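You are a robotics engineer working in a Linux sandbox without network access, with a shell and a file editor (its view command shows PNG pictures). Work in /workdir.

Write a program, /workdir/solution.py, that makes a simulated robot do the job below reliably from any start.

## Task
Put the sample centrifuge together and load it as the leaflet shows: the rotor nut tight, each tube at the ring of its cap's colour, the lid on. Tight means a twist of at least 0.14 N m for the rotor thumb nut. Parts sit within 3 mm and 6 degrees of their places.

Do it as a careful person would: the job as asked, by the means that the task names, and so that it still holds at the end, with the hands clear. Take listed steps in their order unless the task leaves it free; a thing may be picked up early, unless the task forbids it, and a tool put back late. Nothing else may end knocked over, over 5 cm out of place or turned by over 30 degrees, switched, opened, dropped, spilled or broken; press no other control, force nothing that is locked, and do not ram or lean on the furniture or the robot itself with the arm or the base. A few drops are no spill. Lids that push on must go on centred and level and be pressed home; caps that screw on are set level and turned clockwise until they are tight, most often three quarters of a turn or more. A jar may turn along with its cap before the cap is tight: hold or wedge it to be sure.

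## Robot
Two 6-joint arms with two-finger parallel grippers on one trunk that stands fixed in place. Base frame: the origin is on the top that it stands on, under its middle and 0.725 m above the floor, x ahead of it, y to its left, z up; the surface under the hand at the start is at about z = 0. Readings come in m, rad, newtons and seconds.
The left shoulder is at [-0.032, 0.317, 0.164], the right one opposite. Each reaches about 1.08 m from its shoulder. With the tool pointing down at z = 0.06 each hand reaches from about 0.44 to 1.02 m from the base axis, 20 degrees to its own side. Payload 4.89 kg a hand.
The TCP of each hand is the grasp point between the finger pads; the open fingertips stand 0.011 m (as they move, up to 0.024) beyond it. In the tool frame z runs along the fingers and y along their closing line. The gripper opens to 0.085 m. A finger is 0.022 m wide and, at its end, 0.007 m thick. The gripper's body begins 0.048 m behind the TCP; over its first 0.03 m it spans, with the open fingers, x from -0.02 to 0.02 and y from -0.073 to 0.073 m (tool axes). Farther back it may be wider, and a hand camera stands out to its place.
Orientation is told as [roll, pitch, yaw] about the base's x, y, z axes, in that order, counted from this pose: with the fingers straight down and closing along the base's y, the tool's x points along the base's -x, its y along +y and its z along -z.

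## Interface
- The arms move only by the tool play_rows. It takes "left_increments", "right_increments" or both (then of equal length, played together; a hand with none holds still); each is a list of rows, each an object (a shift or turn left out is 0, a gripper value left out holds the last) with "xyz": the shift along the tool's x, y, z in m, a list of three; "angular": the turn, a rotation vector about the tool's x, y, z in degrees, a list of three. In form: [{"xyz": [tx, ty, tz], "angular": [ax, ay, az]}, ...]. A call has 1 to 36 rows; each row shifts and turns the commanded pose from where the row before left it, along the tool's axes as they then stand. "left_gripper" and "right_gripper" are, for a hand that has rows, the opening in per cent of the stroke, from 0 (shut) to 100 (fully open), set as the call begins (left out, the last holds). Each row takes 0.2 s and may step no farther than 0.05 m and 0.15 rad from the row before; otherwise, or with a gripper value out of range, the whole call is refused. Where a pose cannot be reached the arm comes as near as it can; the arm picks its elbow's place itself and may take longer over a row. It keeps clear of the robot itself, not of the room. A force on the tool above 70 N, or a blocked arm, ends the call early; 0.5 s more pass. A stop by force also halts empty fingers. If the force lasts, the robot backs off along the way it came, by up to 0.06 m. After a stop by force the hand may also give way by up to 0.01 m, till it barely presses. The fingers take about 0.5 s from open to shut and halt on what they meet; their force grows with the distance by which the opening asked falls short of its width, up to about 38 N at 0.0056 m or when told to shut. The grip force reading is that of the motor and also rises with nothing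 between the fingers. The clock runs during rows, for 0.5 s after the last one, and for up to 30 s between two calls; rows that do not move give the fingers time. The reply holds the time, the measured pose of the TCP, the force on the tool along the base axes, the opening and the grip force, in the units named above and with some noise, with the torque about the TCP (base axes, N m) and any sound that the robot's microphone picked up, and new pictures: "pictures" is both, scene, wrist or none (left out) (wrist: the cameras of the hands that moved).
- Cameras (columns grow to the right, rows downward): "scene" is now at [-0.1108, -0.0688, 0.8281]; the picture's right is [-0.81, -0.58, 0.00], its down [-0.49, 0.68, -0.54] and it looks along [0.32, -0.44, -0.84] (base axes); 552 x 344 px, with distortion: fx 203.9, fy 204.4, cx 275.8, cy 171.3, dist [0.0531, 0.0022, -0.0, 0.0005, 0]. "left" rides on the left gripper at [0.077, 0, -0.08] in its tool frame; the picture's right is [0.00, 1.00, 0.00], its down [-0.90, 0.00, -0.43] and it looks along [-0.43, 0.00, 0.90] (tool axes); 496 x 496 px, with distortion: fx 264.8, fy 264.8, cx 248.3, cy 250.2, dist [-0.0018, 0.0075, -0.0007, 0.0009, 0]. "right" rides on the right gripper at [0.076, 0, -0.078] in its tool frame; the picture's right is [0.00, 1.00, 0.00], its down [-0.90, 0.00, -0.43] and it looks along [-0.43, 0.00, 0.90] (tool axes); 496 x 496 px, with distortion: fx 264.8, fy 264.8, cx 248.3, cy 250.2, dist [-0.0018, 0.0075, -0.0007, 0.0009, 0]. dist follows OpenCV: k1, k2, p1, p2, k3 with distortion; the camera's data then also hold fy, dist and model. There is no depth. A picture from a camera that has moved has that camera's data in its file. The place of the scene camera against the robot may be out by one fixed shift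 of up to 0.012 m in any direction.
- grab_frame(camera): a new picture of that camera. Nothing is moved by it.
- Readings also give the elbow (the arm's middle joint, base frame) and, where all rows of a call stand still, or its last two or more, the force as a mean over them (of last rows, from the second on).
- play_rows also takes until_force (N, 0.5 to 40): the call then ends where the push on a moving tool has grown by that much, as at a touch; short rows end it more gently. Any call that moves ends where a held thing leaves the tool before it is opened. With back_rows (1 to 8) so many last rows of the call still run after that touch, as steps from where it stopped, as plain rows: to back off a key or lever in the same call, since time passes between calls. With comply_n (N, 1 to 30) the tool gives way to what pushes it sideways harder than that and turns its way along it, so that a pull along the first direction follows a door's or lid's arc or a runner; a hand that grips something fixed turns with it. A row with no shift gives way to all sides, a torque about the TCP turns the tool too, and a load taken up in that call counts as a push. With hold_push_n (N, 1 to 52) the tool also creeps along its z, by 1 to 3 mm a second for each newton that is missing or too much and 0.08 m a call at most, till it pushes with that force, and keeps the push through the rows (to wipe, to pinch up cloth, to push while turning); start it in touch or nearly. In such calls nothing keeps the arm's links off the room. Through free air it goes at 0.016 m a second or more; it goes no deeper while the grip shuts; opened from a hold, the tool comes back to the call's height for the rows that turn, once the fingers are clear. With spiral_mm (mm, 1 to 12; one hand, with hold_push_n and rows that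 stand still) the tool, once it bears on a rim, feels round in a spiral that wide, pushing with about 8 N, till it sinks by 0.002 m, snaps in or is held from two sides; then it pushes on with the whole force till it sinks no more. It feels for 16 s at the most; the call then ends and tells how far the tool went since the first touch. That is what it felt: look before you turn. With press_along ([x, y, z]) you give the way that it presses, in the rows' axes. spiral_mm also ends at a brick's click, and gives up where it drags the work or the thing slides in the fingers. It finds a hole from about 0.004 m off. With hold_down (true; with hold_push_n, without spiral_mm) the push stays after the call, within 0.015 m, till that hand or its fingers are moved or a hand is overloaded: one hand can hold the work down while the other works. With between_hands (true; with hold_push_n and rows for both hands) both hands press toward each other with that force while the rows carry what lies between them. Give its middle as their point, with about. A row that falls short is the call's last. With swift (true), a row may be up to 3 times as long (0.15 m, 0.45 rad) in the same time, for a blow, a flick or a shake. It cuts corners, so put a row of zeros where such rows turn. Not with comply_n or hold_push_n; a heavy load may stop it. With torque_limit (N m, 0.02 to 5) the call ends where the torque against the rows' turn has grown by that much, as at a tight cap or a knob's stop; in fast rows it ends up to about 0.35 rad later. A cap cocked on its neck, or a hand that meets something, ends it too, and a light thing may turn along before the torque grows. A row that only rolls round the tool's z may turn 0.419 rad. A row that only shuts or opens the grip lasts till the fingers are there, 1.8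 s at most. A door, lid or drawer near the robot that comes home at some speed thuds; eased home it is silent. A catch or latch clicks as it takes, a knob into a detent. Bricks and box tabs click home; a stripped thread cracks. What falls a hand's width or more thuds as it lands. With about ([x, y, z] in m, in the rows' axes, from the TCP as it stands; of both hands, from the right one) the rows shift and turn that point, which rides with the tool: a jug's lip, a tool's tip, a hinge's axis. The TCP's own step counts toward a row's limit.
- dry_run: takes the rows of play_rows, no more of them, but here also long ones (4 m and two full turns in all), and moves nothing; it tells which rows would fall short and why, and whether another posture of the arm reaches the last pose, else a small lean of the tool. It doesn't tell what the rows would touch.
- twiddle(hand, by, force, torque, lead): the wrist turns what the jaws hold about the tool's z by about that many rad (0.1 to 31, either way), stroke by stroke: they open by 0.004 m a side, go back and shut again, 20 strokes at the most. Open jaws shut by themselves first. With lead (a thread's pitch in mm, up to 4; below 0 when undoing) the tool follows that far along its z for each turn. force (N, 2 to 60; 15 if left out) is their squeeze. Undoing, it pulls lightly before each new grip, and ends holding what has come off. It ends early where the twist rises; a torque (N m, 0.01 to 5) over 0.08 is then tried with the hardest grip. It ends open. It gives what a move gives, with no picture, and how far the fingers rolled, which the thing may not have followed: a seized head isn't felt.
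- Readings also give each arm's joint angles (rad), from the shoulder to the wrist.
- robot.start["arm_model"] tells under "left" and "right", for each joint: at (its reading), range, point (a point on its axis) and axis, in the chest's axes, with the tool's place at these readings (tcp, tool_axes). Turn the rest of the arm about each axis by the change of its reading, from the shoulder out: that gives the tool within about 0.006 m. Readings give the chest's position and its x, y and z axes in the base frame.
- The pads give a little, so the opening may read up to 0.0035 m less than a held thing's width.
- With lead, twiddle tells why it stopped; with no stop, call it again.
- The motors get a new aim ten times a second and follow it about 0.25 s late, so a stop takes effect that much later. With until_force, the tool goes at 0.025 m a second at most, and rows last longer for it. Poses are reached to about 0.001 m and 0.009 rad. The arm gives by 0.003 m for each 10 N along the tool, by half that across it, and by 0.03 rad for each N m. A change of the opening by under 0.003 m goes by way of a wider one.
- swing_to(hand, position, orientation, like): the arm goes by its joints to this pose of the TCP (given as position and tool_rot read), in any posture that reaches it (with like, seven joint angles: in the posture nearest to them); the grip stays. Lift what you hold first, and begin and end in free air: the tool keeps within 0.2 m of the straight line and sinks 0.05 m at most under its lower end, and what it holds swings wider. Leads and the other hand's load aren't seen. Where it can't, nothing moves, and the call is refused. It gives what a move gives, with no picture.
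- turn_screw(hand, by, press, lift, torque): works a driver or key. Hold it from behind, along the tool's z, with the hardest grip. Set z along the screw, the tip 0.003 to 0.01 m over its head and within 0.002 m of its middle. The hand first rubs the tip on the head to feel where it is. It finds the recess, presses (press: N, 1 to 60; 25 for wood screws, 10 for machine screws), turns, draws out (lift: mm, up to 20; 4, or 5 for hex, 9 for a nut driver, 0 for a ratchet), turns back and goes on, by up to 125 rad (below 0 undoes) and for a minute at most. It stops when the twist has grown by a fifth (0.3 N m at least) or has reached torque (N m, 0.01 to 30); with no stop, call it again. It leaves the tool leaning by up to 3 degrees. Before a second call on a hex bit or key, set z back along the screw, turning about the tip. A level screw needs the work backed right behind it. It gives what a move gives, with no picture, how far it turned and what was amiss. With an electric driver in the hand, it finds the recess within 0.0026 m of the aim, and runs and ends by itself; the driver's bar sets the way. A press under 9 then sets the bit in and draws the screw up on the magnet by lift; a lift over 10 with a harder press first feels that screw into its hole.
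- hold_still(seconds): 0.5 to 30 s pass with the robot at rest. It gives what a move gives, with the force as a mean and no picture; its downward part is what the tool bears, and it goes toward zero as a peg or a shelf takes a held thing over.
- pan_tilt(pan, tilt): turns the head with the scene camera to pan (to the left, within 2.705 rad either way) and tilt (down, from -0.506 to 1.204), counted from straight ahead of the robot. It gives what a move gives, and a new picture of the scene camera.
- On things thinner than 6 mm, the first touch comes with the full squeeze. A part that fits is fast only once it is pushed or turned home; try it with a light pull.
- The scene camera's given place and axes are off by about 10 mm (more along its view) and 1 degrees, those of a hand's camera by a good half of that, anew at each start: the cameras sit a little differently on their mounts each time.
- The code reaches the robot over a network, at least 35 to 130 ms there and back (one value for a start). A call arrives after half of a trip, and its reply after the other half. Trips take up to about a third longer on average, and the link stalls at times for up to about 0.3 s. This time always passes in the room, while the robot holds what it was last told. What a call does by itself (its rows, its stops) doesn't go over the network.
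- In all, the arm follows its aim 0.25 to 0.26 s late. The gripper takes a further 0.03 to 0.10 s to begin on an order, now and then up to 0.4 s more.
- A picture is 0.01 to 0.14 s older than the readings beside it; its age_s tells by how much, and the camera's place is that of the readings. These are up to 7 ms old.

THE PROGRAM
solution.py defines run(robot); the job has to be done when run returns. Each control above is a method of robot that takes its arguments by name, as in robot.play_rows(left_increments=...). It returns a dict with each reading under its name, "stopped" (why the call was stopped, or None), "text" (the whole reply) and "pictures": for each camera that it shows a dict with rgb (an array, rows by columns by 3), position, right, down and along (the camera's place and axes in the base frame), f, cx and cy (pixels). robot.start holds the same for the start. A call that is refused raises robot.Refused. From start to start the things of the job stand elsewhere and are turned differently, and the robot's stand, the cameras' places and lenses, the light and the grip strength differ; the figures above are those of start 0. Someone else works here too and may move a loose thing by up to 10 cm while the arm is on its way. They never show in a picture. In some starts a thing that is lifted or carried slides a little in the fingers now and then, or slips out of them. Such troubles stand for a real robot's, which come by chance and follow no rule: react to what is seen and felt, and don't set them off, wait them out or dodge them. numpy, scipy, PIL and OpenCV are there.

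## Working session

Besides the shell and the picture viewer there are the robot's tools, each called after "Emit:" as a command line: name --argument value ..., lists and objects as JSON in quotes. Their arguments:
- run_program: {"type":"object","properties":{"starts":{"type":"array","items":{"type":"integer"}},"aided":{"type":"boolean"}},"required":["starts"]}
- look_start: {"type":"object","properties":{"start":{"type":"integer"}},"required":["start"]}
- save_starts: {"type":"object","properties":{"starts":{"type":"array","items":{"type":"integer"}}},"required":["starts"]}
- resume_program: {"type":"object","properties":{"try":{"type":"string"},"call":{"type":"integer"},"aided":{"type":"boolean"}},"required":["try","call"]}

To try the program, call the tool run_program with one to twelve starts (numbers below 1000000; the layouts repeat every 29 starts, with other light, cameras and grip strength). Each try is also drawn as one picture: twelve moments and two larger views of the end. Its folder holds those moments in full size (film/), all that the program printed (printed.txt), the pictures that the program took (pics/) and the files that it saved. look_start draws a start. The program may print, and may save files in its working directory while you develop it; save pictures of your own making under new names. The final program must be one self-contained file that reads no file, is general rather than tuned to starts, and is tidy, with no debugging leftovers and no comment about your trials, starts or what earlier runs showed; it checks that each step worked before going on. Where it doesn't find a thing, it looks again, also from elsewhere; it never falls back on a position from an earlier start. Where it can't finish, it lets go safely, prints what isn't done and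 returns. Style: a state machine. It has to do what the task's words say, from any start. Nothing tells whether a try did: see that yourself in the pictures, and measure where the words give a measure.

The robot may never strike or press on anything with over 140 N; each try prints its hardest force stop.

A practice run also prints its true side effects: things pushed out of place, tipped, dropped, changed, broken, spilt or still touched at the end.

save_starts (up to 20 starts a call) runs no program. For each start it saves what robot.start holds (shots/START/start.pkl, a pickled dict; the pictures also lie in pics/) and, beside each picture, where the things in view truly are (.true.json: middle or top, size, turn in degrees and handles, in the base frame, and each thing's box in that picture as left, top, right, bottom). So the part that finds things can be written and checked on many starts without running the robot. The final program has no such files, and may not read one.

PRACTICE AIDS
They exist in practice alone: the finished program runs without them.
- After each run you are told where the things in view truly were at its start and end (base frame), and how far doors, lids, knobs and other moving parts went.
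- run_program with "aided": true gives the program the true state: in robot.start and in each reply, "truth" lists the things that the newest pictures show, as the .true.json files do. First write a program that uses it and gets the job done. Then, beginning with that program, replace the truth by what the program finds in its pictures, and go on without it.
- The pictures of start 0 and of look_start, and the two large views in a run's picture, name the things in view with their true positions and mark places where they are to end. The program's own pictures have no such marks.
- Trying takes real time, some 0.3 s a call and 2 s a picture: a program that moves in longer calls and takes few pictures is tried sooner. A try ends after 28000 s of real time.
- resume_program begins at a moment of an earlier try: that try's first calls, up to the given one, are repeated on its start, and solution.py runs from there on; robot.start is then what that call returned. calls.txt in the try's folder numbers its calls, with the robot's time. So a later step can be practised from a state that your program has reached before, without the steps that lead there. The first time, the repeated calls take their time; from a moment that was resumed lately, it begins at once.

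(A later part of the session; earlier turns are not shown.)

```bash
cd /workdir; cat src/d_room.py
```

```text
# ---------------------------------------------------------------- the room and the moves through it

class Trouble(Exception):
    """A step did not work out."""


class NoWay(Trouble):
    """A move was not begun, as no safe way was found for it."""


class Room:
    """What the arms must keep clear of."""
    POLE = np.vstack([chain((0, 0, 0), (0, 0, 0.18), 0.05, 5), chain((0, 0, 0.2), (-0.05, 0, 0.9), 0.035, 14)])
    LEAFLETS = 0.263    # how far from the wall the foot of a leaning leaflet may be

    def __init__(self):
        self.wall = -0.5            # y of the wall at the bench's right end; till it is seen, close by the arm
        self.back = 0.65            # x of the wall behind the bench, likewise; leaflets lean on it
        self.clutter = 0.16         # what is not mapped stays below this
        self.base = None
        self.things = []
        self.nooks = []             # points known to lie in front of the leaflets
        self.holes = []             # the rack's holes that tubes were taken from

    def add(self, thing):
        self.things.append(thing)
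        if thing.sure:
            self.nooks.append(max((x + radius + 0.015, y) for x, y, radius, _ in thing.cylinders()))

    def vacant(self, xy, but=None):
        """Whether no mapped thing is at this point."""
        return all(apart(xy, thing.xy) > 0.8 * thing.kind.radius for thing in self.things if thing is not but)

    def remove(self, thing):
        if thing in self.things:
            self.things.remove(thing)

    def wall_gap(self, balls):
        x, y, z, radius = balls.T
        foot = np.full(len(balls), self.back - self.LEAFLETS)
        for nook in self.nooks:
            if nook[0] > self.back - self.LEAFLETS:
                foot = np.where(np.abs(y - nook[1]) < 0.11, np.maximum(foot, nook[0]), foot)
        leaflets = np.maximum((foot - x) * 0.81 + z * 0.59, z - 0.27)
        return float((np.minimum(np.minimum(y - self.wall, self.back - 0.008 - x), leaflets) - radius).min())

    def thing_gap(self, balls, skip=()):
        things = [thing for thing in (self.base, *self.things) if thing and thing not in skip]
        if not things or not len(balls):
            return 1.0
        x, y, radius, top = np.array([row for thing in things for row in thing.cylinders()]).T
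        side = np.hypot(balls[:, :1] - x, balls[:, 1:2] - y) - radius
        above = balls[:, 2:3] - top
        gaps = np.where((side > 0) & (above > 0), np.hypot(side, above), np.maximum(side, above))
        return float((gaps - balls[:, 3:]).min())


def shortest_path(start, goal, stations, leg):
    """A* search from start to goal by way of the stations; leg gives the poses between two, or None."""
    def distance(a, b):
        return np.linalg.norm(a.p - b.p) + 0.03 * abs(wrap(a.yaw - b.yaw)) + 0.03

    nodes, paths, queue = [start, goal, *stations], {}, [(0.0, 0.0, 0, 0)]
    for _ in range(600):
        while queue and queue[0][2] in paths:
            heapq.heappop(queue)
        if not queue:
            break
        _, cost, index, parent = heapq.heappop(queue)
        poses = leg(nodes[parent], nodes[index]) if index else []
        if poses is None:
            continue
        paths[index] = paths.get(parent, []) + poses
        if index == 1:
            return paths[index]
        for other, node in enumerate(nodes):
            if other not in paths:
                total = cost + distance(nodes[index], node)
                heapq.heappush(queue, (total + 1.5 * distance(node, goal), total, other, index))
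    return None


class Rig:
    """The robot with its newest readings, its commanded poses and safe moves."""
    SAFE = 0.008        # the least gap that a planned pose may leave

    def __init__(self, robot, room):
        self.robot, self.room = robot, room
        self.readings = dict(robot.start)
        self.arms = {hand: Arm(hand, robot.start["arm_model"][hand]) for hand in HANDS}
        self.aim = {hand: self.frame(hand) for hand in HANDS}
        self.lenses = {hand: camera_of(robot.start["pictures"][hand]).within(self.frame(hand)) for hand in HANDS}
        self.mounts = {hand: np.zeros(6) for hand in HANDS}
        self.loads = {hand: NO_BALLS for hand in HANDS}
        self.rests = {hand: self.rest_poses(self.arms[hand]) for hand in HANDS}
        self.stops = {hand: min(0.24, self.housing_angle(hand) - 0.02) for hand in HANDS}
        self.knocks = 0

    @staticmethod
    def other(hand):
        return HANDS[hand == "left"]

    @staticmethod
    def rest_poses(arm):
        """Poses high over the bench, to wait in or to pass through, each with its balls."""
        rests = []
        for angle, radius, z in itertools.product(np.radians(np.arange(-150, 151, 15)),
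                                                  (0.3, 0.42, 0.55), (0.36, 0.5, 0.62)):
            pose = Pose(point(arm.foot + radius * heading(angle), z), angle)
            body = arm.body(pose)
            if body and pose.p[0] > (-0.2 if abs(pose.p[1]) > 0.25 else 0.0):
                rests.append((pose, body.balls))
        return rests

    # readings

    def frame(self, hand):
        turn = Rotation.from_euler("xyz", self.readings[f"{hand}_tool_rot"]).as_matrix()
        return Place(np.array(self.readings[f"{hand}_position"], float), turn @ Pose(UP).axes)

    def pose(self, hand):
        _, pitch, yaw = self.readings[f"{hand}_tool_rot"]
        return Pose(np.array(self.readings[f"{hand}_position"], float), yaw, pitch)

    def width(self, hand):
        return self.readings[f"{hand}_width"]

    def force(self, hand):
        return np.array(self.readings[f"{hand}_force"], float)

    def housing_angle(self, hand):
        """How far the shoulder housing points from straight ahead toward the other arm."""
        return math.pi / 2 + self.arms[hand].side * self.readings[f"{hand}_joint angles"][0]

    def balls(self, hand):
        """The balls of an arm as it stands, with its load."""
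        arm, pose = self.arms[hand], self.pose(hand)
        body = arm.body(pose, self.width(hand))
        return np.vstack([arm.column, body.balls if body else placed(arm.HAND, pose),
                          placed(self.loads[hand], pose)])

    def view_of(self, hand, reply):
        """A hand's picture. Its camera's place is reckoned from the tool's, which reads more exactly."""
        tool = self.frame(hand)
        return View(reply["pictures"][hand], self.lenses[hand].carried_by(tool), self.mounts[hand], tool,
                    self.width(hand), hand, self.screens(hand, self.pose(hand)))

    def screens(self, hand, pose):
        """Balls for those parts of the robot that may hide the bench from a hand in this pose."""
        arm = self.arms[hand]
        body = arm.body(pose)
        return np.vstack([arm.column, self.balls(self.other(hand)), Room.POLE, *([body.shoulder] if body else [])])

    # plain moves

    def call(self, control, hand, /, **arguments):
        """Run a control; after a stop the commanded pose is the measured one."""
        reply = getattr(self.robot, control)(**arguments)
        self.readings.update(reply)
        if "out of reach" in reply["text"]:
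            reply["stopped"] = reply["stopped"] or "out of reach"
        if reply["stopped"] or control != "play_rows" or {"hold_push_n", "comply_n"} & set(arguments):
            self.aim[hand] = self.frame(hand)
        return reply

    def rows(self, hand, poses):
        """A row for the step to each pose, each with the place that it leads to."""
        places = [self.aim[hand], *(pose.frame for pose in poses)]
        steps = [place.within(before) for before, place in zip(places, places[1:])]
        rows = [{"xyz": step.origin.tolist(), "angular": Rotation.from_matrix(step.axes).as_rotvec(True).tolist()}
                for step in steps]
        return list(zip(rows, places[1:]))

    def reaches(self, hand, poses):
        """Whether the controller finds all of these poses within reach, and clear of the robot itself."""
        rows = [row for row, _ in self.rows(hand, poses[::-math.ceil(len(poses) / 36)][::-1])]
        try:
            return "would fall short" not in self.robot.dry_run(**{f"{hand}_increments": rows})["text"]
        except self.robot.Refused:
            return True

    def play(self, hand, poses, opening=None, rest=0, **options):
        """Play one row to each pose, then rest for some rows. Returns the last reply."""
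        steps = self.rows(hand, poses)
        steps += [({}, steps[-1][1] if steps else self.aim[hand])] * rest
        if opening is not None:
            options[f"{hand}_gripper"] = float(np.clip(100 * opening / STROKE, 0, 100))
        pictures = options.pop("pictures", "none")
        while True:
            batch, steps = steps[:36], steps[36:]
            self.aim[hand] = batch[-1][1]
            options[f"{hand}_increments"] = [row for row, _ in batch]
            reply = self.call("play_rows", hand, pictures="none" if steps else pictures, **options)
            if reply["stopped"] or not steps:
                return reply

    def line(self, hand, goal, step=0.03):
        """Poses along the straight line from the commanded pose to the goal."""
        position, axes = self.aim[hand]
        yaw = math.atan2(-axes[0, 1], axes[1, 1])
        start = np.array([*position, yaw, math.atan2(axes[2, 0], -axes[2, 2])])
        end = np.array([*goal.p, yaw + wrap(goal.yaw - yaw), goal.pitch])
        count = math.ceil(max(np.linalg.norm(goal.p - position) / step, np.linalg.norm((end - start)[3:]) / 0.1, 1))
        return [Pose(row[:3], *row[3:]) for row in np.linspace(start, end, count + 1)[1:]]

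    def slide(self, hand, goal, step=0.03, **options):
        return self.play(hand, self.line(hand, goal, step), **options)

    def settle(self, hand, goal, spot=(0, 0, 0)):
        """Come down to the goal in stages, each making up for what a spot of the tool frame missed sideways.

        Returns how far the aim has to be shifted for that.
        """
        offset = np.zeros(3)
        for height in (0.012, 0.008, 0.004, 0.0):
            reply = self.slide(hand, goal.shifted(offset + height * UP), 0.005, until_force=6, rest=1)
            miss = (goal.p + goal.axes @ spot - self.frame(hand).at(spot)) * (1, 1, 0)
            if reply["stopped"] or np.linalg.norm(miss) < 0.0004:
                break
            offset += np.clip(0.8 * miss, -0.003, 0.003)
        return offset

    def look(self, hand, opening=None):
        """A picture of the hand's camera, with the arm at rest."""
        return self.view_of(hand, self.play(hand, [], opening, rest=2, pictures="wrist"))

    def unfold(self, hand):
        """Swing an arm that reaches over backward into the usual posture: first upright, then round to the front."""
        arm = self.arms[hand]
        turn, lean, _, bend, _, _, roll = self.readings[f"{hand}_joint angles"]
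        if arm.reach(lean, bend)[0] > 0 and abs(turn) < 2:
            return
        for share in (1.0, 0.5, 0.0):
            pose, joints = arm.tucked(share * turn, share * roll)
            self.check_arrival(hand, pose, self.call("swing_to", hand, hand=hand, position=pose.p.tolist(),
                                                     orientation=[0.0, 0.0, pose.yaw], like=joints))

    def check_arrival(self, hand, goal, reply):
        """Raise Trouble if a move through free air did not reach its goal."""
        miss, stop = np.linalg.norm(self.pose(hand).p - goal.p), reply["stopped"] or ""
        self.knocks += "blocked" in stop or "force" in stop
        if miss > 0.006:
            self.aim[hand] = self.frame(hand)
        if stop or miss > 0.012:
            raise Trouble(f"the {hand} arm did not arrive: {stop or 'it fell short'}")

    # planned moves

    def housing_gap(self, hand, body):
        """How far the shoulder housing, which hangs as low as the bowl's lip, stays short of the centrifuge.

        The arm is stiff so near its foot: a millimetre there counts as ten at the hand.
        """
        arm = self.arms[hand]
        if self.stops:
            return wrap(arm.side * bearing(body.aside) - math.pi / 2) + math.pi / 2 - self.stops[hand]
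        offset = self.room.base.place.origin - arm.foot
        along, across = offset @ body.aside, arm.side * np.cross(offset, body.aside)[2]
        if along < 0 or np.linalg.norm(offset) > 0.279:
            return 1.0
        return 10 * (math.hypot(max(along - 0.194, 0), max(across - 0.018, 0)) - 0.0838) if across > 0 else -1.0

    def gap(self, hand, pose, opening=STROKE, load=None, skip=(), low=False, others=None):
        """The smallest gap that this pose leaves.

        The fingers and the load may touch the things in skip; with low, they may near the bench.
        """
        arm, room = self.arms[hand], self.room
        body = arm.body(pose, opening)
        if body is None:
            return -1.0
        load = placed(self.loads[hand] if load is None else load, pose)
        ends, middle = np.vstack([body.fingers, load]), np.vstack([body.links, body.hand])
        balls = np.vstack([body.shoulder, middle, ends])
        high = middle if low else np.vstack([middle, ends])
        if others is None:
            others = self.arms[self.other(hand)].column
        return min(room.wall_gap(balls[:len(balls) - low * len(load)]), room.thing_gap(middle),
                   room.thing_gap(body.shoulder, [room.base]), room.thing_gap(ends, skip) + 0.008 * low,
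                   float((high[:, 2] - high[:, 3]).min()) - room.clutter + 0.015, self.housing_gap(hand, body),
                   *(each.guard_gap(np.vstack([body.hand, body.fingers])) for each in self.arms.values()),
                   arm.self_gap(body, load) - 0.008, ball_gap(balls, np.vstack([others, Room.POLE])) - 0.008)

    def route(self, hand, goal, opening, others):
        """Poses to the goal that leave a safe gap, or near a tight end a gap that grows from there on."""
        arm, start = self.arms[hand], self.pose(hand)
        ends = [(end, self.gap(hand, end, opening, others=others)) for end in (start, goal)]

        def clear(pose, least):
            near = [gap - 0.003 + 0.15 * np.linalg.norm(pose.p - end.p) for end, gap in ends]
            return self.gap(hand, pose, opening, others=others) >= max(min(least, *near), -0.9)

        def leg(first, last, least):
            poses = arm.sweep(first, last, 0.04 if least > self.SAFE else 0.02)
            return poses if all(clear(pose, least) for pose in poses) else None

        if min(gap for _, gap in ends) < -0.9:
            return None
        tops = [[end.at_height(max(end.p[2], z)) for end in (start, goal)] for z in (0.2, 0.25, 0.3, 0.36, 0.44)]
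        for least in (0.03, 0.02, self.SAFE):
            for stops in [[], *tops]:
                legs = [leg(*pair, least) for pair in zip([start, *stops], [*stops, goal])]
                if all(legs):
                    return sum(legs, [])
            if least < 0.03:
                chance = np.random.default_rng(0)
                stations = [Pose(end.p + chance.normal(0.07 * UP, 0.07), end.yaw + chance.normal(0, 0.6),
                                 end.pitch * chance.random()) for end in (start, goal) for _ in range(40)]
                stations += [*sum(tops, []), *(pose for pose, _ in self.rests[hand])]
                path = shortest_path(start, goal, [pose for pose in stations if clear(pose, least)],
                                     functools.partial(leg, least=least))
                if path:
                    return path
        return None

    def rests_clear_of(self, hand, balls):
        """Rest poses of a hand that are clear of the room and of these balls: the roomy and near ones first."""
        here = self.pose(hand).p
        rests = [(max(0.045 - ball_gap(own, balls), 0), np.linalg.norm(pose.p - here), pose)
                 for pose, own in self.rests[hand] if self.room.wall_gap(own) > 0.02]
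        for lacking, _, pose in sorted(rests, key=lambda rest: rest[:2]):
            if lacking < 0.03 and self.gap(hand, pose) > 0.02:
                yield pose

    def can_make_way(self, hand, poses, opening):
        """Whether the other arm has a rest pose that leaves room for these poses."""
        other = self.other(hand)
        return (apart(poses[0].p, self.arms[other].foot) > 0.36
                or next(self.rests_clear_of(other, self.swept(hand, poses, opening)), None) is not None)

    def swept(self, hand, poses, opening=STROKE):
        bodies = [self.arms[hand].body(pose, opening) for pose in poses]
        return np.vstack([self.arms[hand].column] + [body.balls for body in bodies if body]
                         + [placed(self.loads[hand], pose) for pose in poses])

    def make_way(self, hand, poses, opening=STROKE):
        """Move the other arm, if it is in the way of these poses. Returns whether they are free."""
        other, needed = self.other(hand), self.swept(hand, poses, opening)
        if ball_gap(self.balls(other)[len(self.arms[other].column):], needed) > 0.035:
            return True
        return self.retire(other, self.rests_clear_of(other, np.vstack([needed, self.balls(hand)])))

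    def retire(self, hand, rests):
        """Go to the first of these poses that can be reached as the other arm stands. Returns whether one could."""
        for pose in itertools.islice(rests, 8):
            path = self.route(hand, pose, self.width(hand), self.balls(self.other(hand)))
            if path and self.reaches(hand, path):
                self.follow(hand, path)
                return True
        return False

    def follow(self, hand, path, opening=None, **options):
        reply = self.play(hand, self.line(hand, path[0], 0.045) + path[1:], opening, **options)
        self.check_arrival(hand, path[-1], reply)
        return reply

    def travel(self, hand, goal, opening=None, then=(), **options):
        """Go to a pose through free air; the other arm first makes way, also for the poses that follow."""
        other = self.other(hand)
        width = self.width(hand) if opening is None else max(opening, self.width(hand))
        path = self.route(hand, goal, width, self.arms[other].column)
        if path is None:
            raise NoWay(f"no way for the {hand} arm")
        if not self.make_way(hand, [*path[::2], goal, *then], width):
            self.step_aside(hand, [goal, *then], width)
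            path = self.route(hand, goal, width, self.balls(other))
            if path is None:
                raise NoWay(f"the {other} arm is in the way")
        if not self.reaches(hand, [*path, *then]):
            raise NoWay(f"the {hand} arm would fall short")
        return self.follow(hand, path, opening, **options)

    def step_aside(self, hand, poses, opening):
        """Draw this arm back so that the other one can get out of the way of these poses."""
        if self.make_way(hand, poses, opening):
            return
        homes = [pose for pose in self.rests_clear_of(hand, self.balls(self.other(hand))) if pose.p[0] > 0.25]
        self.retire(hand, sorted(homes, key=lambda pose: self.arms[hand].side * pose.p[1]))
        if not self.make_way(hand, poses, opening):
            raise NoWay(f"the {self.other(hand)} arm cannot make way")

    def look_from(self, hand, pose, opening=None, then=()):
        reply = self.travel(hand, pose, opening, then, rest=2, pictures="wrist")
        return self.view_of(hand, reply)
```

```bash
cd /workdir; sed -n 1,200p src/h_job.py; cat dev/log.py; cat mk.sh
```

```text
# ---------------------------------------------------------------- the job

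class State(Enum):
    BEGIN = auto()
    UNFOLD = auto()
    LOCATE = auto()
    CALIBRATE = auto()
    MEASURE = auto()
    SURVEY = auto()
    CHOOSE = auto()
    SEARCH = auto()
    INSPECT = auto()
    APPROACH = auto()
    RAKE = auto()
    GRIP = auto()
    SET_DOWN = auto()
    CARRY = auto()
    FIT = auto()
    TIGHTEN = auto()
    CHECK = auto()
    RECOVER = auto()
    GIVE_UP = auto()
    FINISH = auto()
    END = auto()


class Step(NamedTuple):
    kind: Kind
    ring: int = 0

    def __str__(self):
        return f"{self.kind.name} {self.ring + 1}" if self.kind.count > 1 else self.kind.name


class Job:
    """The state machine. Each state is a method that returns the next state or raises Trouble."""
    PATIENCE = 12       # how often a state may come up within one step; choosing and approaching, thrice that
    KNOCKS = 2          # how often a move through free air may meet something
    TWIST = 0.3         # N m for the nut, which needs 0.14

    def __init__(self, robot):
        self.room = Room()
        self.rig = Rig(robot, self.room)
        self.scout = Scout(self.rig)
        self.planner = Planner(self.scout)
        self.steps = [Step(kind, ring) for kind in KINDS[1:] for ring in range(kind.count)]
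        self.visits = Counter()
        self.unseen = None
        self.calibrated = []
        self.rotor = None           # the rotor's place on the spindle
        self.ring_colours = []
        self.plan = None
        self.hand = None
        self.held = None            # the held part's place in the tool frame
        self.goal = None
        self.misplaced = 0          # how many of the best set-downs to pass over, as they failed
        self.tight = False          # whether the nut has taken the twist
        self.losses = {kind: [] for kind in KINDS}      # where parts went missing
        self.letdowns = []          # where a close look did not show this step's part
        self.failed = None          # the state in which the last trouble came up

    def run(self):
        state, endings = State.BEGIN, {State.GIVE_UP: State.FINISH, State.FINISH: State.END}
        while state is not State.END:
            self.visits[state] += 1
            patience = self.PATIENCE * (3 if state in (State.CHOOSE, State.APPROACH) else 1)
            if state not in endings and (self.visits[state] > patience or self.rig.knocks > self.KNOCKS):
                state = State.GIVE_UP
            try:
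                state = getattr(self, state.name.lower())()
            except Exception as trouble:
                print(f"{state.name.lower()}: {trouble}")
                self.failed, state = state, endings.get(state, State.RECOVER)
        if self.steps:
            print("Not done: " + ", ".join(map(str, self.steps)))
        else:
            print("Done: the centrifuge is loaded and shut.")

    @property
    def kind(self):
        return self.steps[0].kind

    @property
    def colour(self):
        return self.ring_colours[self.steps[0].ring] if self.kind is TUBE else ""

    def seat(self):
        """Where the present step's part belongs."""
        kind, ring = self.steps[0]
        if kind is ROTOR:
            return Place.upright(self.room.base.xy, kind.sits, self.room.base.place.yaw)
        if kind in (BUCKET, TUBE):
            return Place.upright(self.rotor.at(ring_middles()[ring]), kind.sits, self.rotor.yaw + RING_ANGLES[ring])
        return Place.upright(self.rotor.origin, kind.sits)

    def on_bench(self, thing):
        room = self.room
        return apart(thing.xy, room.base.xy) > 0.09 and thing.xy[0] < room.back - 0.13 and thing.xy[1] > room.wall

    def note_loss(self, xy):
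        self.losses[self.kind] = [*(old for old in self.losses[self.kind][-2:] if apart(old, xy) > 0.02), xy]

    def holds(self):
        slimmest = min([self.kind.width, *(2 * radius for radius, _, _ in self.kind.flanks)])
        return slimmest - 0.005 < self.rig.width(self.hand) < girth(self.plan.thing, self.plan.pose.yaw) + 0.005

    def take_up(self, held):
        self.held = held
        self.rig.loads[self.hand] = NO_BALLS if held is None else balls_of(self.kind, held)

    def let_go(self, slack=SLACK):
        self.rig.play(self.hand, [], girth(self.plan.thing, self.plan.pose.yaw) + slack, rest=3)
        self.take_up(None)

    # getting to know the bench

    def begin(self):
        """See in the first pictures where the walls are."""
        self.scout.map_walls()
        return State.UNFOLD

    def unfold(self):
        """Bring both arms into the posture for which all moves are planned."""
        for hand in HANDS:
            self.rig.unfold(hand)
        return State.LOCATE

    def locate(self):
        """Find the rotor and the centrifuge roughly, with the cameras as they are given."""
        room, scout = self.room, self.scout
        self.unseen = np.where(scout.cells[:, 1] < room.wall + 1.1, 1.0, 0.1)
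        found = {thing.kind: thing for thing in scout.search({BASE: 1, ROTOR: 1}, self.unseen, 10)}
        if len(found) < 2:
            raise Trouble("the centrifuge and its rotor were not both found")
        room.base, room.things = found[BASE], [found[ROTOR]]
        room.clutter = 0.11
        return State.CALIBRATE

    def calibrate(self):
        """Calibrate both hand cameras; after three rounds one has to do."""
        for hand in HANDS:
            if hand not in self.calibrated and self.scout.calibrate(hand, self.room.things[0].place):
                self.calibrated.append(hand)
        if len(self.calibrated) < (2 if self.visits[State.CALIBRATE] < 3 else 1):
            raise Trouble("the pictures of the rotor do not agree")
        self.scout.hands = self.calibrated
        return State.MEASURE

    def measure(self):
        """Measure the spindle and the turn of its tang: at first, and again if the rotor would not go on."""
        room, scout = self.room, self.scout
        fresh = self.visits[State.MEASURE] > 1 or self.plan is not None
        found = scout.search({BASE: 1}, scout.interest(room.base.xy, 0.15), 5, [] if fresh else scout.views)
        if not found:
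            raise Trouble("the centrifuge was not found")
        room.base = found[0]
        room.base.place = scout.spindle()
        self.rig.stops = None
        return State.CHOOSE if self.plan else State.SURVEY

    def survey(self):
        """Map all the parts, as things to take and as things to keep clear of."""
        room, scout = self.room, self.scout
        unseen = np.maximum(self.unseen, 0.15) * scout.interest(room.base.xy, 0.56)
        found = scout.search({kind: kind.count for kind in KINDS[1:]}, unseen, 12, scout.views, self.on_bench)
        room.things = []
        for thing in found:
            room.add(thing)
        room.clutter = 0.045
        scout.map_walls()
        self.visits.clear()
        return State.CHOOSE

    # taking a part

    def candidates(self):
        return [thing for thing in self.room.things if (thing.kind, thing.colour) == (self.kind, self.colour)]

    def choose(self):
        """Plan the grip. Things for which there is none are looked at again."""
        self.room.base.laden = self.kind in (TUBE, LID)
        things = self.candidates()
        plan = self.planner.best([thing for thing in things if thing.sure], self.seat())
        if plan is None:
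            return State.INSPECT if things else State.SEARCH
        self.plan, self.hand = plan, plan.hand
        return State.APPROACH

    def search(self):
        """Look for a missing part, standing or fallen: round where it was last, then all over the bench.

        A find counts for less each time that a close look has let it down.
        """
        room, scout, rounds = self.room, self.scout, self.visits[State.SEARCH]
        near = self.losses[self.kind] if rounds % 3 else []
        unseen = np.max([scout.interest(xy, 0.13) for xy in near] or [scout.interest(room.base.xy, 0.6)], axis=0)
        finders = find, functools.partial(find_lying, odds=scout.odds)



import pickle, time, traceback
np.set_printoptions(precision=4, suppress=True, linewidth=200)
class Tap:
    def __init__(s, robot, out):
        s._r, s._out, s.n, s.start, s.Refused, s.t = robot, out, 0, robot.start, robot.Refused, 0
    def __getattr__(s, name):
        def call(**kw):
            rep = getattr(s._r, name)(**kw); s.n += 1; s.t = rep.get('time', s.t); s.last = rep
            if name == 'dry_run':
                s.n -= 0
                if 'short' in rep['text']: s._out.write(f"    #{s.n} dry {rep['text'][:250]}\n")
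                return rep
            h = kw.get('hand') or ('left' if 'left_increments' in kw else 'right')
            odd = [l for l in rep['text'].split('\n') if not l.startswith(('left_', 'right_', 'chest', 'head', 'time', 'truth', 'left joints', 'right joints', 'stops so far')) and 'picture' not in l[:40] and l.strip()]
            if any(w in ' '.join(odd) for w in ('leant', 'struck', 'thud', 'heard', 'sound', 'left the', 'blocked', 'above 70')): print(f'#{s.n}', ' | '.join(odd)[:140])
            opts = {k: v for k, v in kw.items() if not k.endswith('increments') and k not in ('pictures', 'press_along')}
            s._out.write(f"    #{s.n} {h[0]} {len(kw.get(h + '_increments', []))} {opts or ''} p{np.array(rep[h + '_position'])} r{np.round(rep[h + '_tool_rot'], 3)} w{rep[h + '_width']} F{rep[h + '_force']} e{np.round(1000 * (rep[h + '_position'] - s.rig.aim[h][0]), 1)} {' | '.join(odd)[:330]}\n")
            return rep
        return call
def snapshot(job, name):
    room, rig = job.room, job.rig
    T = lambda t: t and (t.kind.name, tuple(t.place), t.score, t.colour)
    return dict(state=name, room=dict(wall=room.wall, back=room.back, clutter=room.clutter, nooks=list(room.nooks), holes=list(room.holes)), base=T(room.base), things=[T(t) for t in room.things],
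                mounts=dict(rig.mounts), lenses={h: tuple(x) for h, x in rig.lenses.items()}, hands=list(job.scout.hands), steps=[(s.kind.name, s.ring) for s in job.steps],
                rotor=job.rotor and tuple(job.rotor), colours=job.ring_colours, hand=job.hand, held=job.held and tuple(job.held), losses={k.name: list(x) for k, x in job.losses.items()}, tight=job.tight,
                plan=job.plan and (job.plan.hand, T(job.plan.thing), tuple(job.plan.pose), job.plan.direct), goal=job.goal and tuple(job.goal))
def restored(robot, S):
    K = {k.name: k for k in KINDS}; T = lambda t: t and Thing(K[t[0]], Place(*t[1]), t[2], t[3])
    robot.start['arm_model'] = S['arm_model']; robot.start['pictures'] = {h: dict(position=[0, 0, 0], right=[1, 0, 0], down=[0, 1, 0], along=[0, 0, 1], rgb=np.zeros((496, 496, 3), np.uint8), f=260, cx=248, cy=248) for h in (*HANDS, 'scene')}
    job = Job(robot); room, rig = job.room, job.rig
    vars(room).update(S['room']); room.base = T(S['base']); room.things = [T(t) for t in S['things']]
    rig.mounts = S['mounts']; rig.lenses = {h: Place(*x) for h, x in S['lenses'].items()}; rig.stops = None; job.scout.hands = S['hands']
    job.steps = [Step(K[n], r) for n, r in S['steps']]; job.rotor = S['rotor'] and Place(*S['rotor']); job.ring_colours = S['colours']; job.hand = S['hand']; job.losses.update({K[n]: x for n, x in S.get('losses', {}).items()}); job.tight = S['tight']
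    job.scout.bare = S['bare'].astype(np.float32) * 0.001; job.goal = S['goal'] and Pose(*S['goal'])
    if S['plan']:
        t = T(S['plan'][1]); t = next((x for x in room.things if apart(x.xy, t.xy) < 1e-6), t); job.plan = Plan(0, S['plan'][0], t, Pose(*S['plan'][2]), S['plan'][3])
    if S['held']: job.take_up(Place(*S['held']))
    job.begin = lambda: State[S['state'].upper()]
    return job
SNAP = None
def hook(job, say): pass
def run(robot):
    snaps = {}
    out = open('log.txt', 'w'); tap = Tap(robot, out); job = restored(tap, SNAP) if SNAP else Job(tap); tap.rig = job.rig; views = []; now = {}
    def say(*a): out.write(' '.join(str(x) for x in a) + '\n'); out.flush()
    orig = job.rig.view_of
    def view_of(hand, reply):
        v = orig(hand, reply)
        views.append(dict(n=tap.n, hand=hand, tool=tuple(v.tool), given=tuple(v.given), opening=v.opening, mount=v.mount, state=now.get('state'), step=now.get('step'),
                          held=None if job.held is None else tuple(job.held), rotor=None if job.rotor is None else tuple(job.rotor), truth=reply.get('truth'),
                          thing=job.plan and tuple(job.plan.thing.place), picture={k: x for k, x in v.picture.items() if k != 'rgb'}, screens=v.screens))
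        return v
    job.rig.view_of = view_of
    hook(job, say)
    def wrapped(name):
        f = getattr(job, name)
        def g():
            now['state'], now['step'] = name, str(job.steps[0]) if job.steps else ''
            snaps[tap.n] = snapshot(job, name)
            say(f'{name.upper()} [{now["step"]}] #{tap.n} t={tap.t:.0f} cpu={time.process_time():.0f}')
            try: r = f()
            except Exception as e:
                say('  TROUBLE', e)
                if not isinstance(e, Trouble): print('CRASH', traceback.format_exc()[-700:])
                raise
            if name in ('search', 'inspect'): say('  cands', [(*np.round(t.xy, 4).tolist(), t.lying and round(bearing(t.place.axes[:, 2]), 2), round(t.score, 2)) for t in job.candidates()])
            if name in ('locate', 'measure', 'survey'):
                say('  wall', job.room.wall, 'base', job.room.base.place.origin, job.room.base.place.yaw, [(t.kind.name, t.colour, *np.round(t.xy, 3).tolist(), round(t.score, 2)) for t in job.room.things])
            if name in ('locate', 'measure', 'survey'): say('  walls off %.3f %.3f' % (job.room.wall - job.room.base.xy[1] + 0.56, job.room.back - job.room.base.xy[0] - 0.418))
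            if name == 'calibrate': say('  mounts', job.rig.mounts)
            if name == 'choose' and r is State.APPROACH: p = job.plan; say('  plan', round(p.cost, 2), p.hand, p.thing.xy, p.thing.colour, round(p.pose.yaw, 2), p.pose.pitch, p.direct, '' if p.stroke is None else f'stroke {p.stroke}')
            return r
        return g
    for st in State:
        if st is not State.END: setattr(job, st.name.lower(), wrapped(st.name.lower()))
    G = globals(); fit0, in_hand0, is_home0 = G['fit'], G['in_hand'], G['is_home']
    last = {}
    def fit1(vs, kind, place, *a, **k):
        r = last['r'] = fit0(vs, kind, place, *a, **k); return r
    def is_home1(vs, kind, seat, colour):
        ok = is_home0(vs, kind, seat, colour); r = last['r']
        say('  home', ok, kind.name, 'd', np.round(1000 * (r.place.origin - seat.origin), 1), 'z %.3f match %.2f shown %.2f' % (seat.origin[2], r.match, r.shown)); return ok
    G['is_home'] = is_home1
    spot0 = job.scout.spot
    def spot1(view, thing):
        p = spot0(view, thing)
        say('  spot', None if p is None else (np.round(p.origin, 4).tolist(), np.round(1000 * (p.origin - thing.place.origin), 1).tolist(), round(fit0([view], thing.kind, p, np.zeros(6), reaches=(1.5,)).match, 2)))
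        if p is not None and apart(p.origin, thing.place.origin) > 0.008: print(f'#{tap.n} moved', thing.kind.name, np.round(1000 * (p.origin - thing.place.origin)))
        return p
    job.scout.spot = spot1
    def in_hand1(view, kind, held):
        now['quiet'] = True; r = in_hand0(view, kind, held); now['quiet'] = False
        d = np.round(1000 * (r.place.at(kind.hold * UP) - held.at(kind.hold * UP)), 1); turn = np.round(Rotation.from_matrix(r.place.axes @ held.axes.T).as_rotvec(), 3)
        say('  in_hand', kind.name, 'd', d, 'turn', turn, 'match %.2f' % r.match)
        if np.abs(d).max() > 2.5 or np.abs(turn).max() > 0.05: print(f'#{tap.n} slid', kind.name, d, turn[1], '%.2f' % r.match)
        return r
    G['fit'], G['in_hand'] = fit1, in_hand1
    try: job.run()
    except Exception: print(traceback.format_exc()[-900:])
    finally:
        G['fit'], G['in_hand'], G['is_home'] = fit0, in_hand0, is_home0
        say('END', tap.n, tap.t); print('calls', tap.n, 'time', tap.t, 'pics', len(views), 'cpu', round(time.process_time()), 'MB', __import__('resource').getrusage(0).ru_maxrss // 1024)
        pickle.dump(views, open('views.pkl', 'wb')); job.scout.clearance(np.zeros((1, 2))); pickle.dump((snaps, np.minimum(job.scout.bare * 1000, 255).astype(np.uint8), robot.start['arm_model']), open('snaps.pkl', 'wb')); out.close()
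#!/bin/bash
cd /workdir; cat $(LC_ALL=C ls src/*.py) "$@" > solution.py
```

View /workdir/runs/072_start323/film.png

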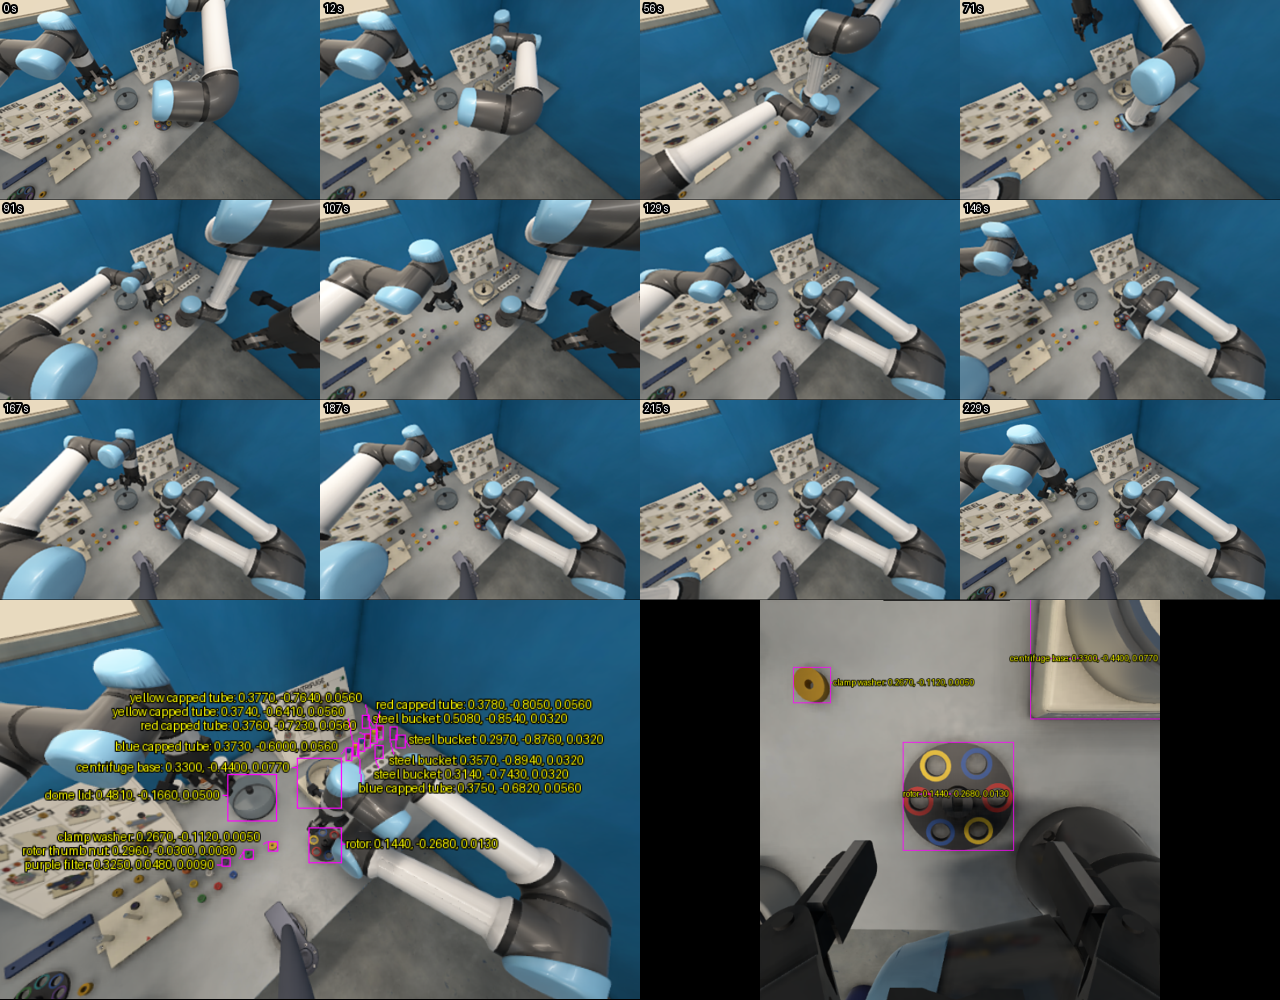

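```bash
cd /workdir; ./mk.sh dev/log.py; cat src/b_arm.py; sed -n 470,557p src/h_job.py
```

```text
# ---------------------------------------------------------------- poses and arms

STROKE = 0.085
TIP = 0.0235                                    # fingertips beyond the TCP, when half shut or less
PAD = 0.011                                     # half the width of a finger
LENS = np.array([0.077, 0.0, -0.08])            # hand camera in the tool frame


class Pose(NamedTuple):
    """A tool pose with a level closing line; a positive pitch brings the camera on top."""
    p: np.ndarray
    yaw: float = 0.0
    pitch: float = 0.0

    @property
    def axes(self):
        cy, sy = math.cos(self.yaw), math.sin(self.yaw)
        cp, sp = math.cos(self.pitch), math.sin(self.pitch)
        return np.array([[-cy * cp, -sy, -cy * sp], [-sy * cp, cy, -sy * sp], [sp, 0.0, -cp]])

    @property
    def frame(self):
        return Place(self.p, self.axes)

    def shifted(self, by):
        return self._replace(p=self.p + by)

    def at_height(self, z):
        return self._replace(p=point(self.p, z))


class Place(NamedTuple):
    """Where a thing is: its origin (of a part, the middle of its underside), and its axes as columns."""
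    origin: np.ndarray
    axes: np.ndarray

    @classmethod
    def upright(cls, xy, z, yaw=0.0):
        return cls(point(xy, z), Rotation.from_rotvec(yaw * UP).as_matrix())

    @property
    def yaw(self):
        return bearing(self.axes[:, 0])

    def at(self, local):
        """Points of the part in the frame that the place is given in."""
        return np.asarray(local) @ self.axes.T + self.origin

    def within(self, frame):
        return Place((self.origin - frame.origin) @ frame.axes, frame.axes.T @ self.axes)

    def carried_by(self, frame):
        return Place(frame.at(self.origin), frame.axes @ self.axes)

    def changed(self, change, pivot=0.0):
        """Shifted along its own axes, and turned about them at the height of the pivot."""
        axes = self.axes @ Rotation.from_rotvec(change[3:]).as_matrix()
        return Place(self.at(change[:3] + pivot * UP) - pivot * axes[:, 2], axes)


def point(xy, z):
    return np.array([xy[0], xy[1], z], float)


def heading(angle):
    return np.array([math.cos(angle), math.sin(angle), 0.0])


def bearing(vector):
    return math.atan2(vector[1], vector[0])


def wrap(angle, period=2 * math.pi):
    return (angle + period / 2) % period - period / 2


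def apart(a, b):
    """Level distance between two points."""
    return math.hypot(a[0] - b[0], a[1] - b[1])


def ramp(value, low, high):
    """0 at low and 1 at high, with a straight line between."""
    return float(np.clip((value - low) / (high - low), 0, 1))


def chain(start, end, radius, count):
    """Balls (x, y, z, radius) strung along a line."""
    balls = np.empty((count, 4))
    balls[:, :3] = start + np.linspace(0, 1, count)[:, None] * np.subtract(end, start)
    balls[:, 3] = radius
    return balls


def ball_gap(a, b):
    """The smallest gap between two sets of balls."""
    distance = np.linalg.norm(a[:, None, :3] - b[None, :, :3], axis=2)
    return float((distance - a[:, None, 3] - b[None, :, 3]).min())


def hidden(eye, points, balls):
    """Which points lie behind one of the balls, as seen from the eye."""
    rays = points - eye
    length = np.linalg.norm(rays, axis=1, keepdims=True)
    centres = balls[:, :3] - eye
    ahead = (rays / length) @ centres.T
    along = np.clip(ahead, 0, length)
    return ((centres ** 2).sum(1) - 2 * along * ahead + along ** 2 < balls[:, 3] ** 2).any(axis=1)


def placed(balls, pose):
    """Balls given in the tool frame, in the base frame."""
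    return np.column_stack([balls[:, :3] @ pose.axes.T + pose.p, balls[:, 3]])


class Body(NamedTuple):
    """An arm in one pose, as balls."""
    shoulder: np.ndarray
    links: np.ndarray
    hand: np.ndarray
    fingers: np.ndarray
    roll: float
    aside: np.ndarray           # the way that the shoulder housing points

    @property
    def balls(self):
        return np.vstack(self[:4])


class Arm:
    """Inverse kinematics of one arm in its elbow-up posture. The two arms mirror each other."""
    SHOULDER_Z, UPPER, FORE, OFFSET, WRIST, TOOL = 0.164, 0.425, 0.392, 0.134, 0.1, 0.242
    HAND = np.array([[0, 0, -0.115, 0.042], [0, 0, -0.155, 0.042], [0, 0, -0.2, 0.042],
                     [0.082, 0, -0.097, 0.027], [0.055, 0, -0.12, 0.018], [-0.04, 0, -0.095, 0.021],
                     [0, 0, -0.07, 0.024], [0, 0.04, -0.068, 0.023], [0, -0.04, -0.068, 0.023]])

    def __init__(self, name, model):
        self.side = 1.0 if name == "right" else -1.0
        self.foot = point(model["point"][0], 0.0)
        self.column = chain(self.foot + 0.005 * UP, self.foot + 0.18 * UP, 0.075, 6)

    def azimuth(self, pose):
        """Bearing and distance of the wrist from the arm's own axis."""
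        wrist = pose.p - self.TOOL * pose.axes[:, 2] - self.foot
        return bearing(wrist), math.hypot(wrist[0], wrist[1])

    def body(self, pose, opening=STROKE):
        """The arm's balls in this pose, or None if the joints do not allow it."""
        axes = pose.axes
        along = axes[:, 2]
        wrist = pose.p - self.TOOL * along
        direction, radius = self.azimuth(pose)
        if radius < self.OFFSET + 0.015:
            return None
        ahead = heading(direction - self.side * math.asin(self.OFFSET / radius))
        aside = self.side * np.array([-ahead[1], ahead[0], 0.0])
        pitching = math.hypot(along @ ahead, along[2])
        if pitching < 0.35 or along[2] > 0.05:
            return None
        stub = (-along[2] * ahead + (along @ ahead) * UP) / pitching
        hub = self.foot + self.SHOULDER_Z * UP
        knuckle = wrist - self.WRIST * stub
        out, up = (knuckle - hub) @ ahead, knuckle[2] - self.SHOULDER_Z
        span = math.hypot(out, up)
        if not 0.159 < span < 0.795:
            return None
        fold = math.acos((self.UPPER ** 2 + span ** 2 - self.FORE ** 2) / (2 * self.UPPER * span))
        lean = math.atan2(out, up) - fold
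        roll = math.atan2(stub @ axes[:, 1], -stub @ axes[:, 0])
        if lean < -1.55 or abs(roll) > 2.9:
            return None
        elbow = hub + self.UPPER * (math.sin(lean) * ahead + math.cos(lean) * UP)
        shoulder = np.vstack([chain(hub + 0.04 * aside, hub + 0.158 * aside, 0.061, 4),
                              chain(hub + 0.138 * aside, elbow + 0.138 * aside, 0.052, 10)])
        links = np.vstack([chain(elbow + 0.02 * aside, elbow + 0.15 * aside, 0.07, 4),
                           chain(elbow + 0.007 * aside, knuckle - 0.127 * aside, 0.041, 10),
                           chain(knuckle - 0.147 * aside, knuckle, 0.042, 4),
                           chain(knuckle, wrist + 0.01 * stub, 0.043, 3),
                           chain(wrist, wrist - 0.025 * along, 0.043, 2)])
        half = opening / 2
        finger = np.array([[0, half + 0.003, TIP - 0.008, 0.01], [0, half + 0.005, 0, 0.012],
                           [0, half + 0.01, -0.02, 0.015], [0, half + 0.013, -0.042, 0.02]])
        fingers = np.vstack([finger, finger * [1, -1, 1, 1]])
        return Body(shoulder, links, placed(self.HAND, pose), placed(fingers, pose), roll, aside)

    def reach(self, lean, bend):
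        """How far out and up these angles of the shoulder and the elbow put a tool that points down."""
        out = self.UPPER * math.sin(lean) + self.FORE * math.sin(lean + bend) + self.WRIST
        return out, self.SHOULDER_Z + self.UPPER * math.cos(lean) + self.FORE * math.cos(lean + bend) - self.TOOL

    def tucked(self, turn, roll):
        """The tool pose and joint angles of the arm drawn in close, for these angles of its first and last joint."""
        lean, bend = -0.75, 1.9
        out, z = self.reach(lean, bend)
        ahead, aside = heading(self.side * turn), heading(self.side * (turn + math.pi / 2))
        pose = Pose(point(self.foot + out * ahead + self.OFFSET * aside, z), wrap(self.side * (turn - roll)))
        return pose, [turn, lean, 0.0, bend, lean + bend, math.pi / 2, roll]

    def self_gap(self, body, load):
        """Gap between the wrist, hand or load and this arm's own column and upper arm."""
        outer = np.vstack([body.links[-5:], body.hand, body.fingers, load])
        return ball_gap(outer, np.vstack([self.column, body.shoulder]))

    def guard_gap(self, balls):
        """Gap to the rounded disc about this arm's foot that the controller keeps the arms out of."""
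        out = np.linalg.norm(balls[:, :2] - self.foot[:2], axis=1) - 0.085
        off = np.abs(balls[:, 2] - 0.053) - 0.011
        return float((np.hypot(np.maximum(out, 0), np.maximum(off, 0)) - balls[:, 3]).min()) - 0.017

    def sweep(self, start, end, step):
        """Poses from start to end that swing round the arm's axis instead of cutting across it."""
        ends = []
        for pose in (start, end):
            direction, radius = self.azimuth(pose)
            direction = wrap(direction)
            plane = direction - self.side * math.asin(min(1.0, self.OFFSET / radius))
            yaw = plane + wrap(pose.yaw - plane)
            ends.append(np.array([direction, radius, pose.p[2], yaw, pose.pitch]))
        change = np.abs(ends[1] - ends[0])
        length = math.hypot(change[0] * max(ends[0][1], ends[1][1]), *change[1:3])
        count = math.ceil(max((length + self.TOOL * (change[4] + change[3] * abs(end.pitch))) / step,
                              math.hypot(*change[3:]) / (3.2 * step), 1))
        poses = []
        for direction, radius, z, yaw, pitch in np.linspace(*ends, count + 1)[1:]:
            tool = self.TOOL * Pose(UP, yaw, pitch).axes[:, 2]
            poses.append(Pose(point(self.foot + radius * heading(direction) + tool, z), yaw, pitch))
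        return poses

            self.tight = False
            raise Trouble(f"the {kind.name} does not show in its place")
        if kind is NUT and not self.tight:
            return State.TIGHTEN
        if kind is LID:
            self.room.add(Thing(LID, seat, 1.0))
        self.steps.pop(0)
        self.visits.clear()
        self.letdowns = []
        return State.CHOOSE if self.steps else State.FINISH

    def check_rotor(self, view):
        """Whether the rotor sits level and low on the spindle. Reads the colours of its rings."""
        for thing in find(view, ROTOR, self.room.base.xy, 0.01, ROTOR.sits)[:1]:
            seen = fit([view], ROTOR, thing.place, (0.002, 0.002, 0.004, 0.03, 0.03, 0.05))
            if seen.match > 0.6 and abs(seen.place.origin[2] - ROTOR.sits) < 0.003:
                self.rotor = Place.upright(seen.place.origin, ROTOR.sits, seen.place.yaw)
                rims = [band(view, self.rotor.at(middle), 0.0145, 0.0165) for middle in ring_middles()]
                shares = [[tinted(rim, colour).mean() for colour in COLOURS] for rim in rims]
                self.ring_colours = [COLOURS[index] for index in linear_sum_assignment(
                    np.repeat(shares, 2, axis=1), maximize=True)[1] // 2]
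                return True
        return False

    # trouble and the end

    def rise(self):
        """Lift the working hand straight up, clear of what it was at."""
        rig, hand = self.rig, self.hand
        pose = rig.pose(hand)
        lowest = min([pose.p[2] - TIP, *(placed(rig.loads[hand], pose)[:, 2] - 0.01)])
        for rise in np.arange(CARRY_Z - lowest, 0.0, -0.02):
            if rig.gap(hand, pose.shifted(rise * UP), rig.width(hand)) > Rig.SAFE:
                rig.slide(hand, pose.shifted(rise * UP), 0.015, rest=1)
                break

    def recover(self):
        """Get clear, see what the fingers hold, and take up the step again from there."""
        self.visits[State.RECOVER] -= 1
        if self.failed in (State.LOCATE, State.CALIBRATE):
            return State.LOCATE
        if self.failed in (State.MEASURE, State.SURVEY) or self.hand is None:
            return self.failed
        if self.failed is State.RECOVER:
            return State.GIVE_UP
        dropped = self.held is not None and not self.holds()
        here = self.rig.pose(self.hand).p[:2]
        if dropped or self.failed is State.CHECK:
            self.note_loss(here)
        if dropped:
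            self.let_go()
        self.rise()
        if self.held is not None:
            return State.SET_DOWN if self.failed is State.SET_DOWN else State.CARRY
        if dropped:
            return State.CHECK if apart(here, self.seat().origin) < 0.04 else State.SEARCH
        if self.failed is State.TIGHTEN or self.failed is State.CHECK and self.visits[State.CHECK] % 3:
            return State.CHECK
        if self.failed in (State.APPROACH, State.GRIP):
            self.planner.failures.append((self.hand, self.plan.pose))
        return State.SEARCH if self.failed is State.CHECK else State.CHOOSE

    def give_up(self):
        """Put what is still held back where it was taken, or else wherever there is room for it."""
        if self.held is not None and self.holds():
            spare = self.planner.set_downs(self.hand, self.kind, self.held, self.seat())
            for pose in itertools.chain([self.way_back()], itertools.islice(spare, 0, 12, 3)):
                try:
                    self.rise()
                    self.rig.travel(self.hand, lifted(pose, self.plan.thing), then=[pose])
                    self.release(pose)
                except Trouble as trouble:
                    print(f"give_up: {trouble}")
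                if self.held is None or not self.holds():
                    break
        return State.FINISH

    def finish(self):
        """Take both hands clear."""
        rig = self.rig
        for hand in HANDS:
            if rig.pose(hand).p[2] < 0.33:
                rig.retire(hand, rig.rests_clear_of(hand, rig.balls(rig.other(hand))))
        return State.END


def run(robot):
    Job(robot).run()
```

Emit:
run_program --starts '[323]'

```text
start 323: the program ran to its end; ended at 1053 s after 363 calls; force stops 0; side effects: none; picture: runs/073_start323/film.png
truly, at the start (base frame, m): rotor middle [0.144, -0.268, 0.013], turned 3.0 degrees; clamp washer middle [0.267, -0.112, 0.005], turned -145.0 degrees; steel bucket middle [0.508, -0.854, 0.032], turned -57.0 degrees; red capped tube middle [0.376, -0.723, 0.056], turned -89.0 degrees; steel bucket middle [0.357, -0.894, 0.032], turned 67.0 degrees; blue capped tube middle [0.373, -0.6, 0.056], turned -89.0 degrees; steel bucket middle [0.314, -0.743, 0.032], turned 0.0 degrees; yellow capped tube middle [0.374, -0.641, 0.056], turned -89.0 degrees; steel bucket middle [0.161, -0.68, 0.032], turned 2.0 degrees; red capped tube middle [0.378, -0.805, 0.056], turned -89.0 degrees; steel bucket middle [0.297, -0.876, 0.032], turned 92.0 degrees; blue capped tube middle [0.375, -0.682, 0.056], turned -89.0 degrees; yellow capped tube middle [0.377, -0.764, 0.056], turned -89.0 degrees; dome lid middle [0.481, -0.166, 0.05], turned 104.0 degrees; rotor thumb nut middle [0.296, -0.03, 0.008], turned 173.0 degrees; purple filter middle [0.325, 0.048, 0.009], turned -90.0 degrees
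truly, at the end (base frame, m): rotor middle [0.33, -0.44, 0.116], turned -90.0 degrees; clamp washer middle [0.33, -0.44, 0.134], turned 159.0 degrees; steel bucket middle [0.307, -0.4, 0.09], turned 108.0 degrees; red capped tube middle [0.377, -0.439, 0.112], turned 0.0 degrees; steel bucket middle [0.378, -0.44, 0.09], turned 144.0 degrees; blue capped tube middle [0.353, -0.4, 0.112], turned 17.0 degrees; steel bucket middle [0.354, -0.481, 0.09], turned -53.0 degrees; yellow capped tube middle [0.353, -0.481, 0.112], turned -69.0 degrees; steel bucket middle [0.307, -0.481, 0.09], turned -98.0 degrees; red capped tube middle [0.285, -0.44, 0.112], turned -29.0 degrees; steel bucket middle [0.284, -0.44, 0.09], turned 119.0 degrees; blue capped tube middle [0.307, -0.481, 0.112], turned -155.0 degrees; steel bucket middle [0.354, -0.4, 0.09], turned -47.0 degrees; yellow capped tube middle [0.308, -0.4, 0.112], turned 93.0 degrees; dome lid middle [0.331, -0.44, 0.145], turned 57.0 degrees; rotor thumb nut middle [0.33, -0.44, 0.146], turned 70.0 degrees
calibrate: the pictures of the rotor do not agree
locate: no viewpoint can be reached
locate: no viewpoint can be reached
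locate: no viewpoint can be reached
locate: no viewpoint can be reached
locate: no viewpoint can be reached
locate: no viewpoint can be reached
Done: the centrifuge is loaded and shut.
calls 363 time 1052.6 pics 79 cpu 174 MB 365
```

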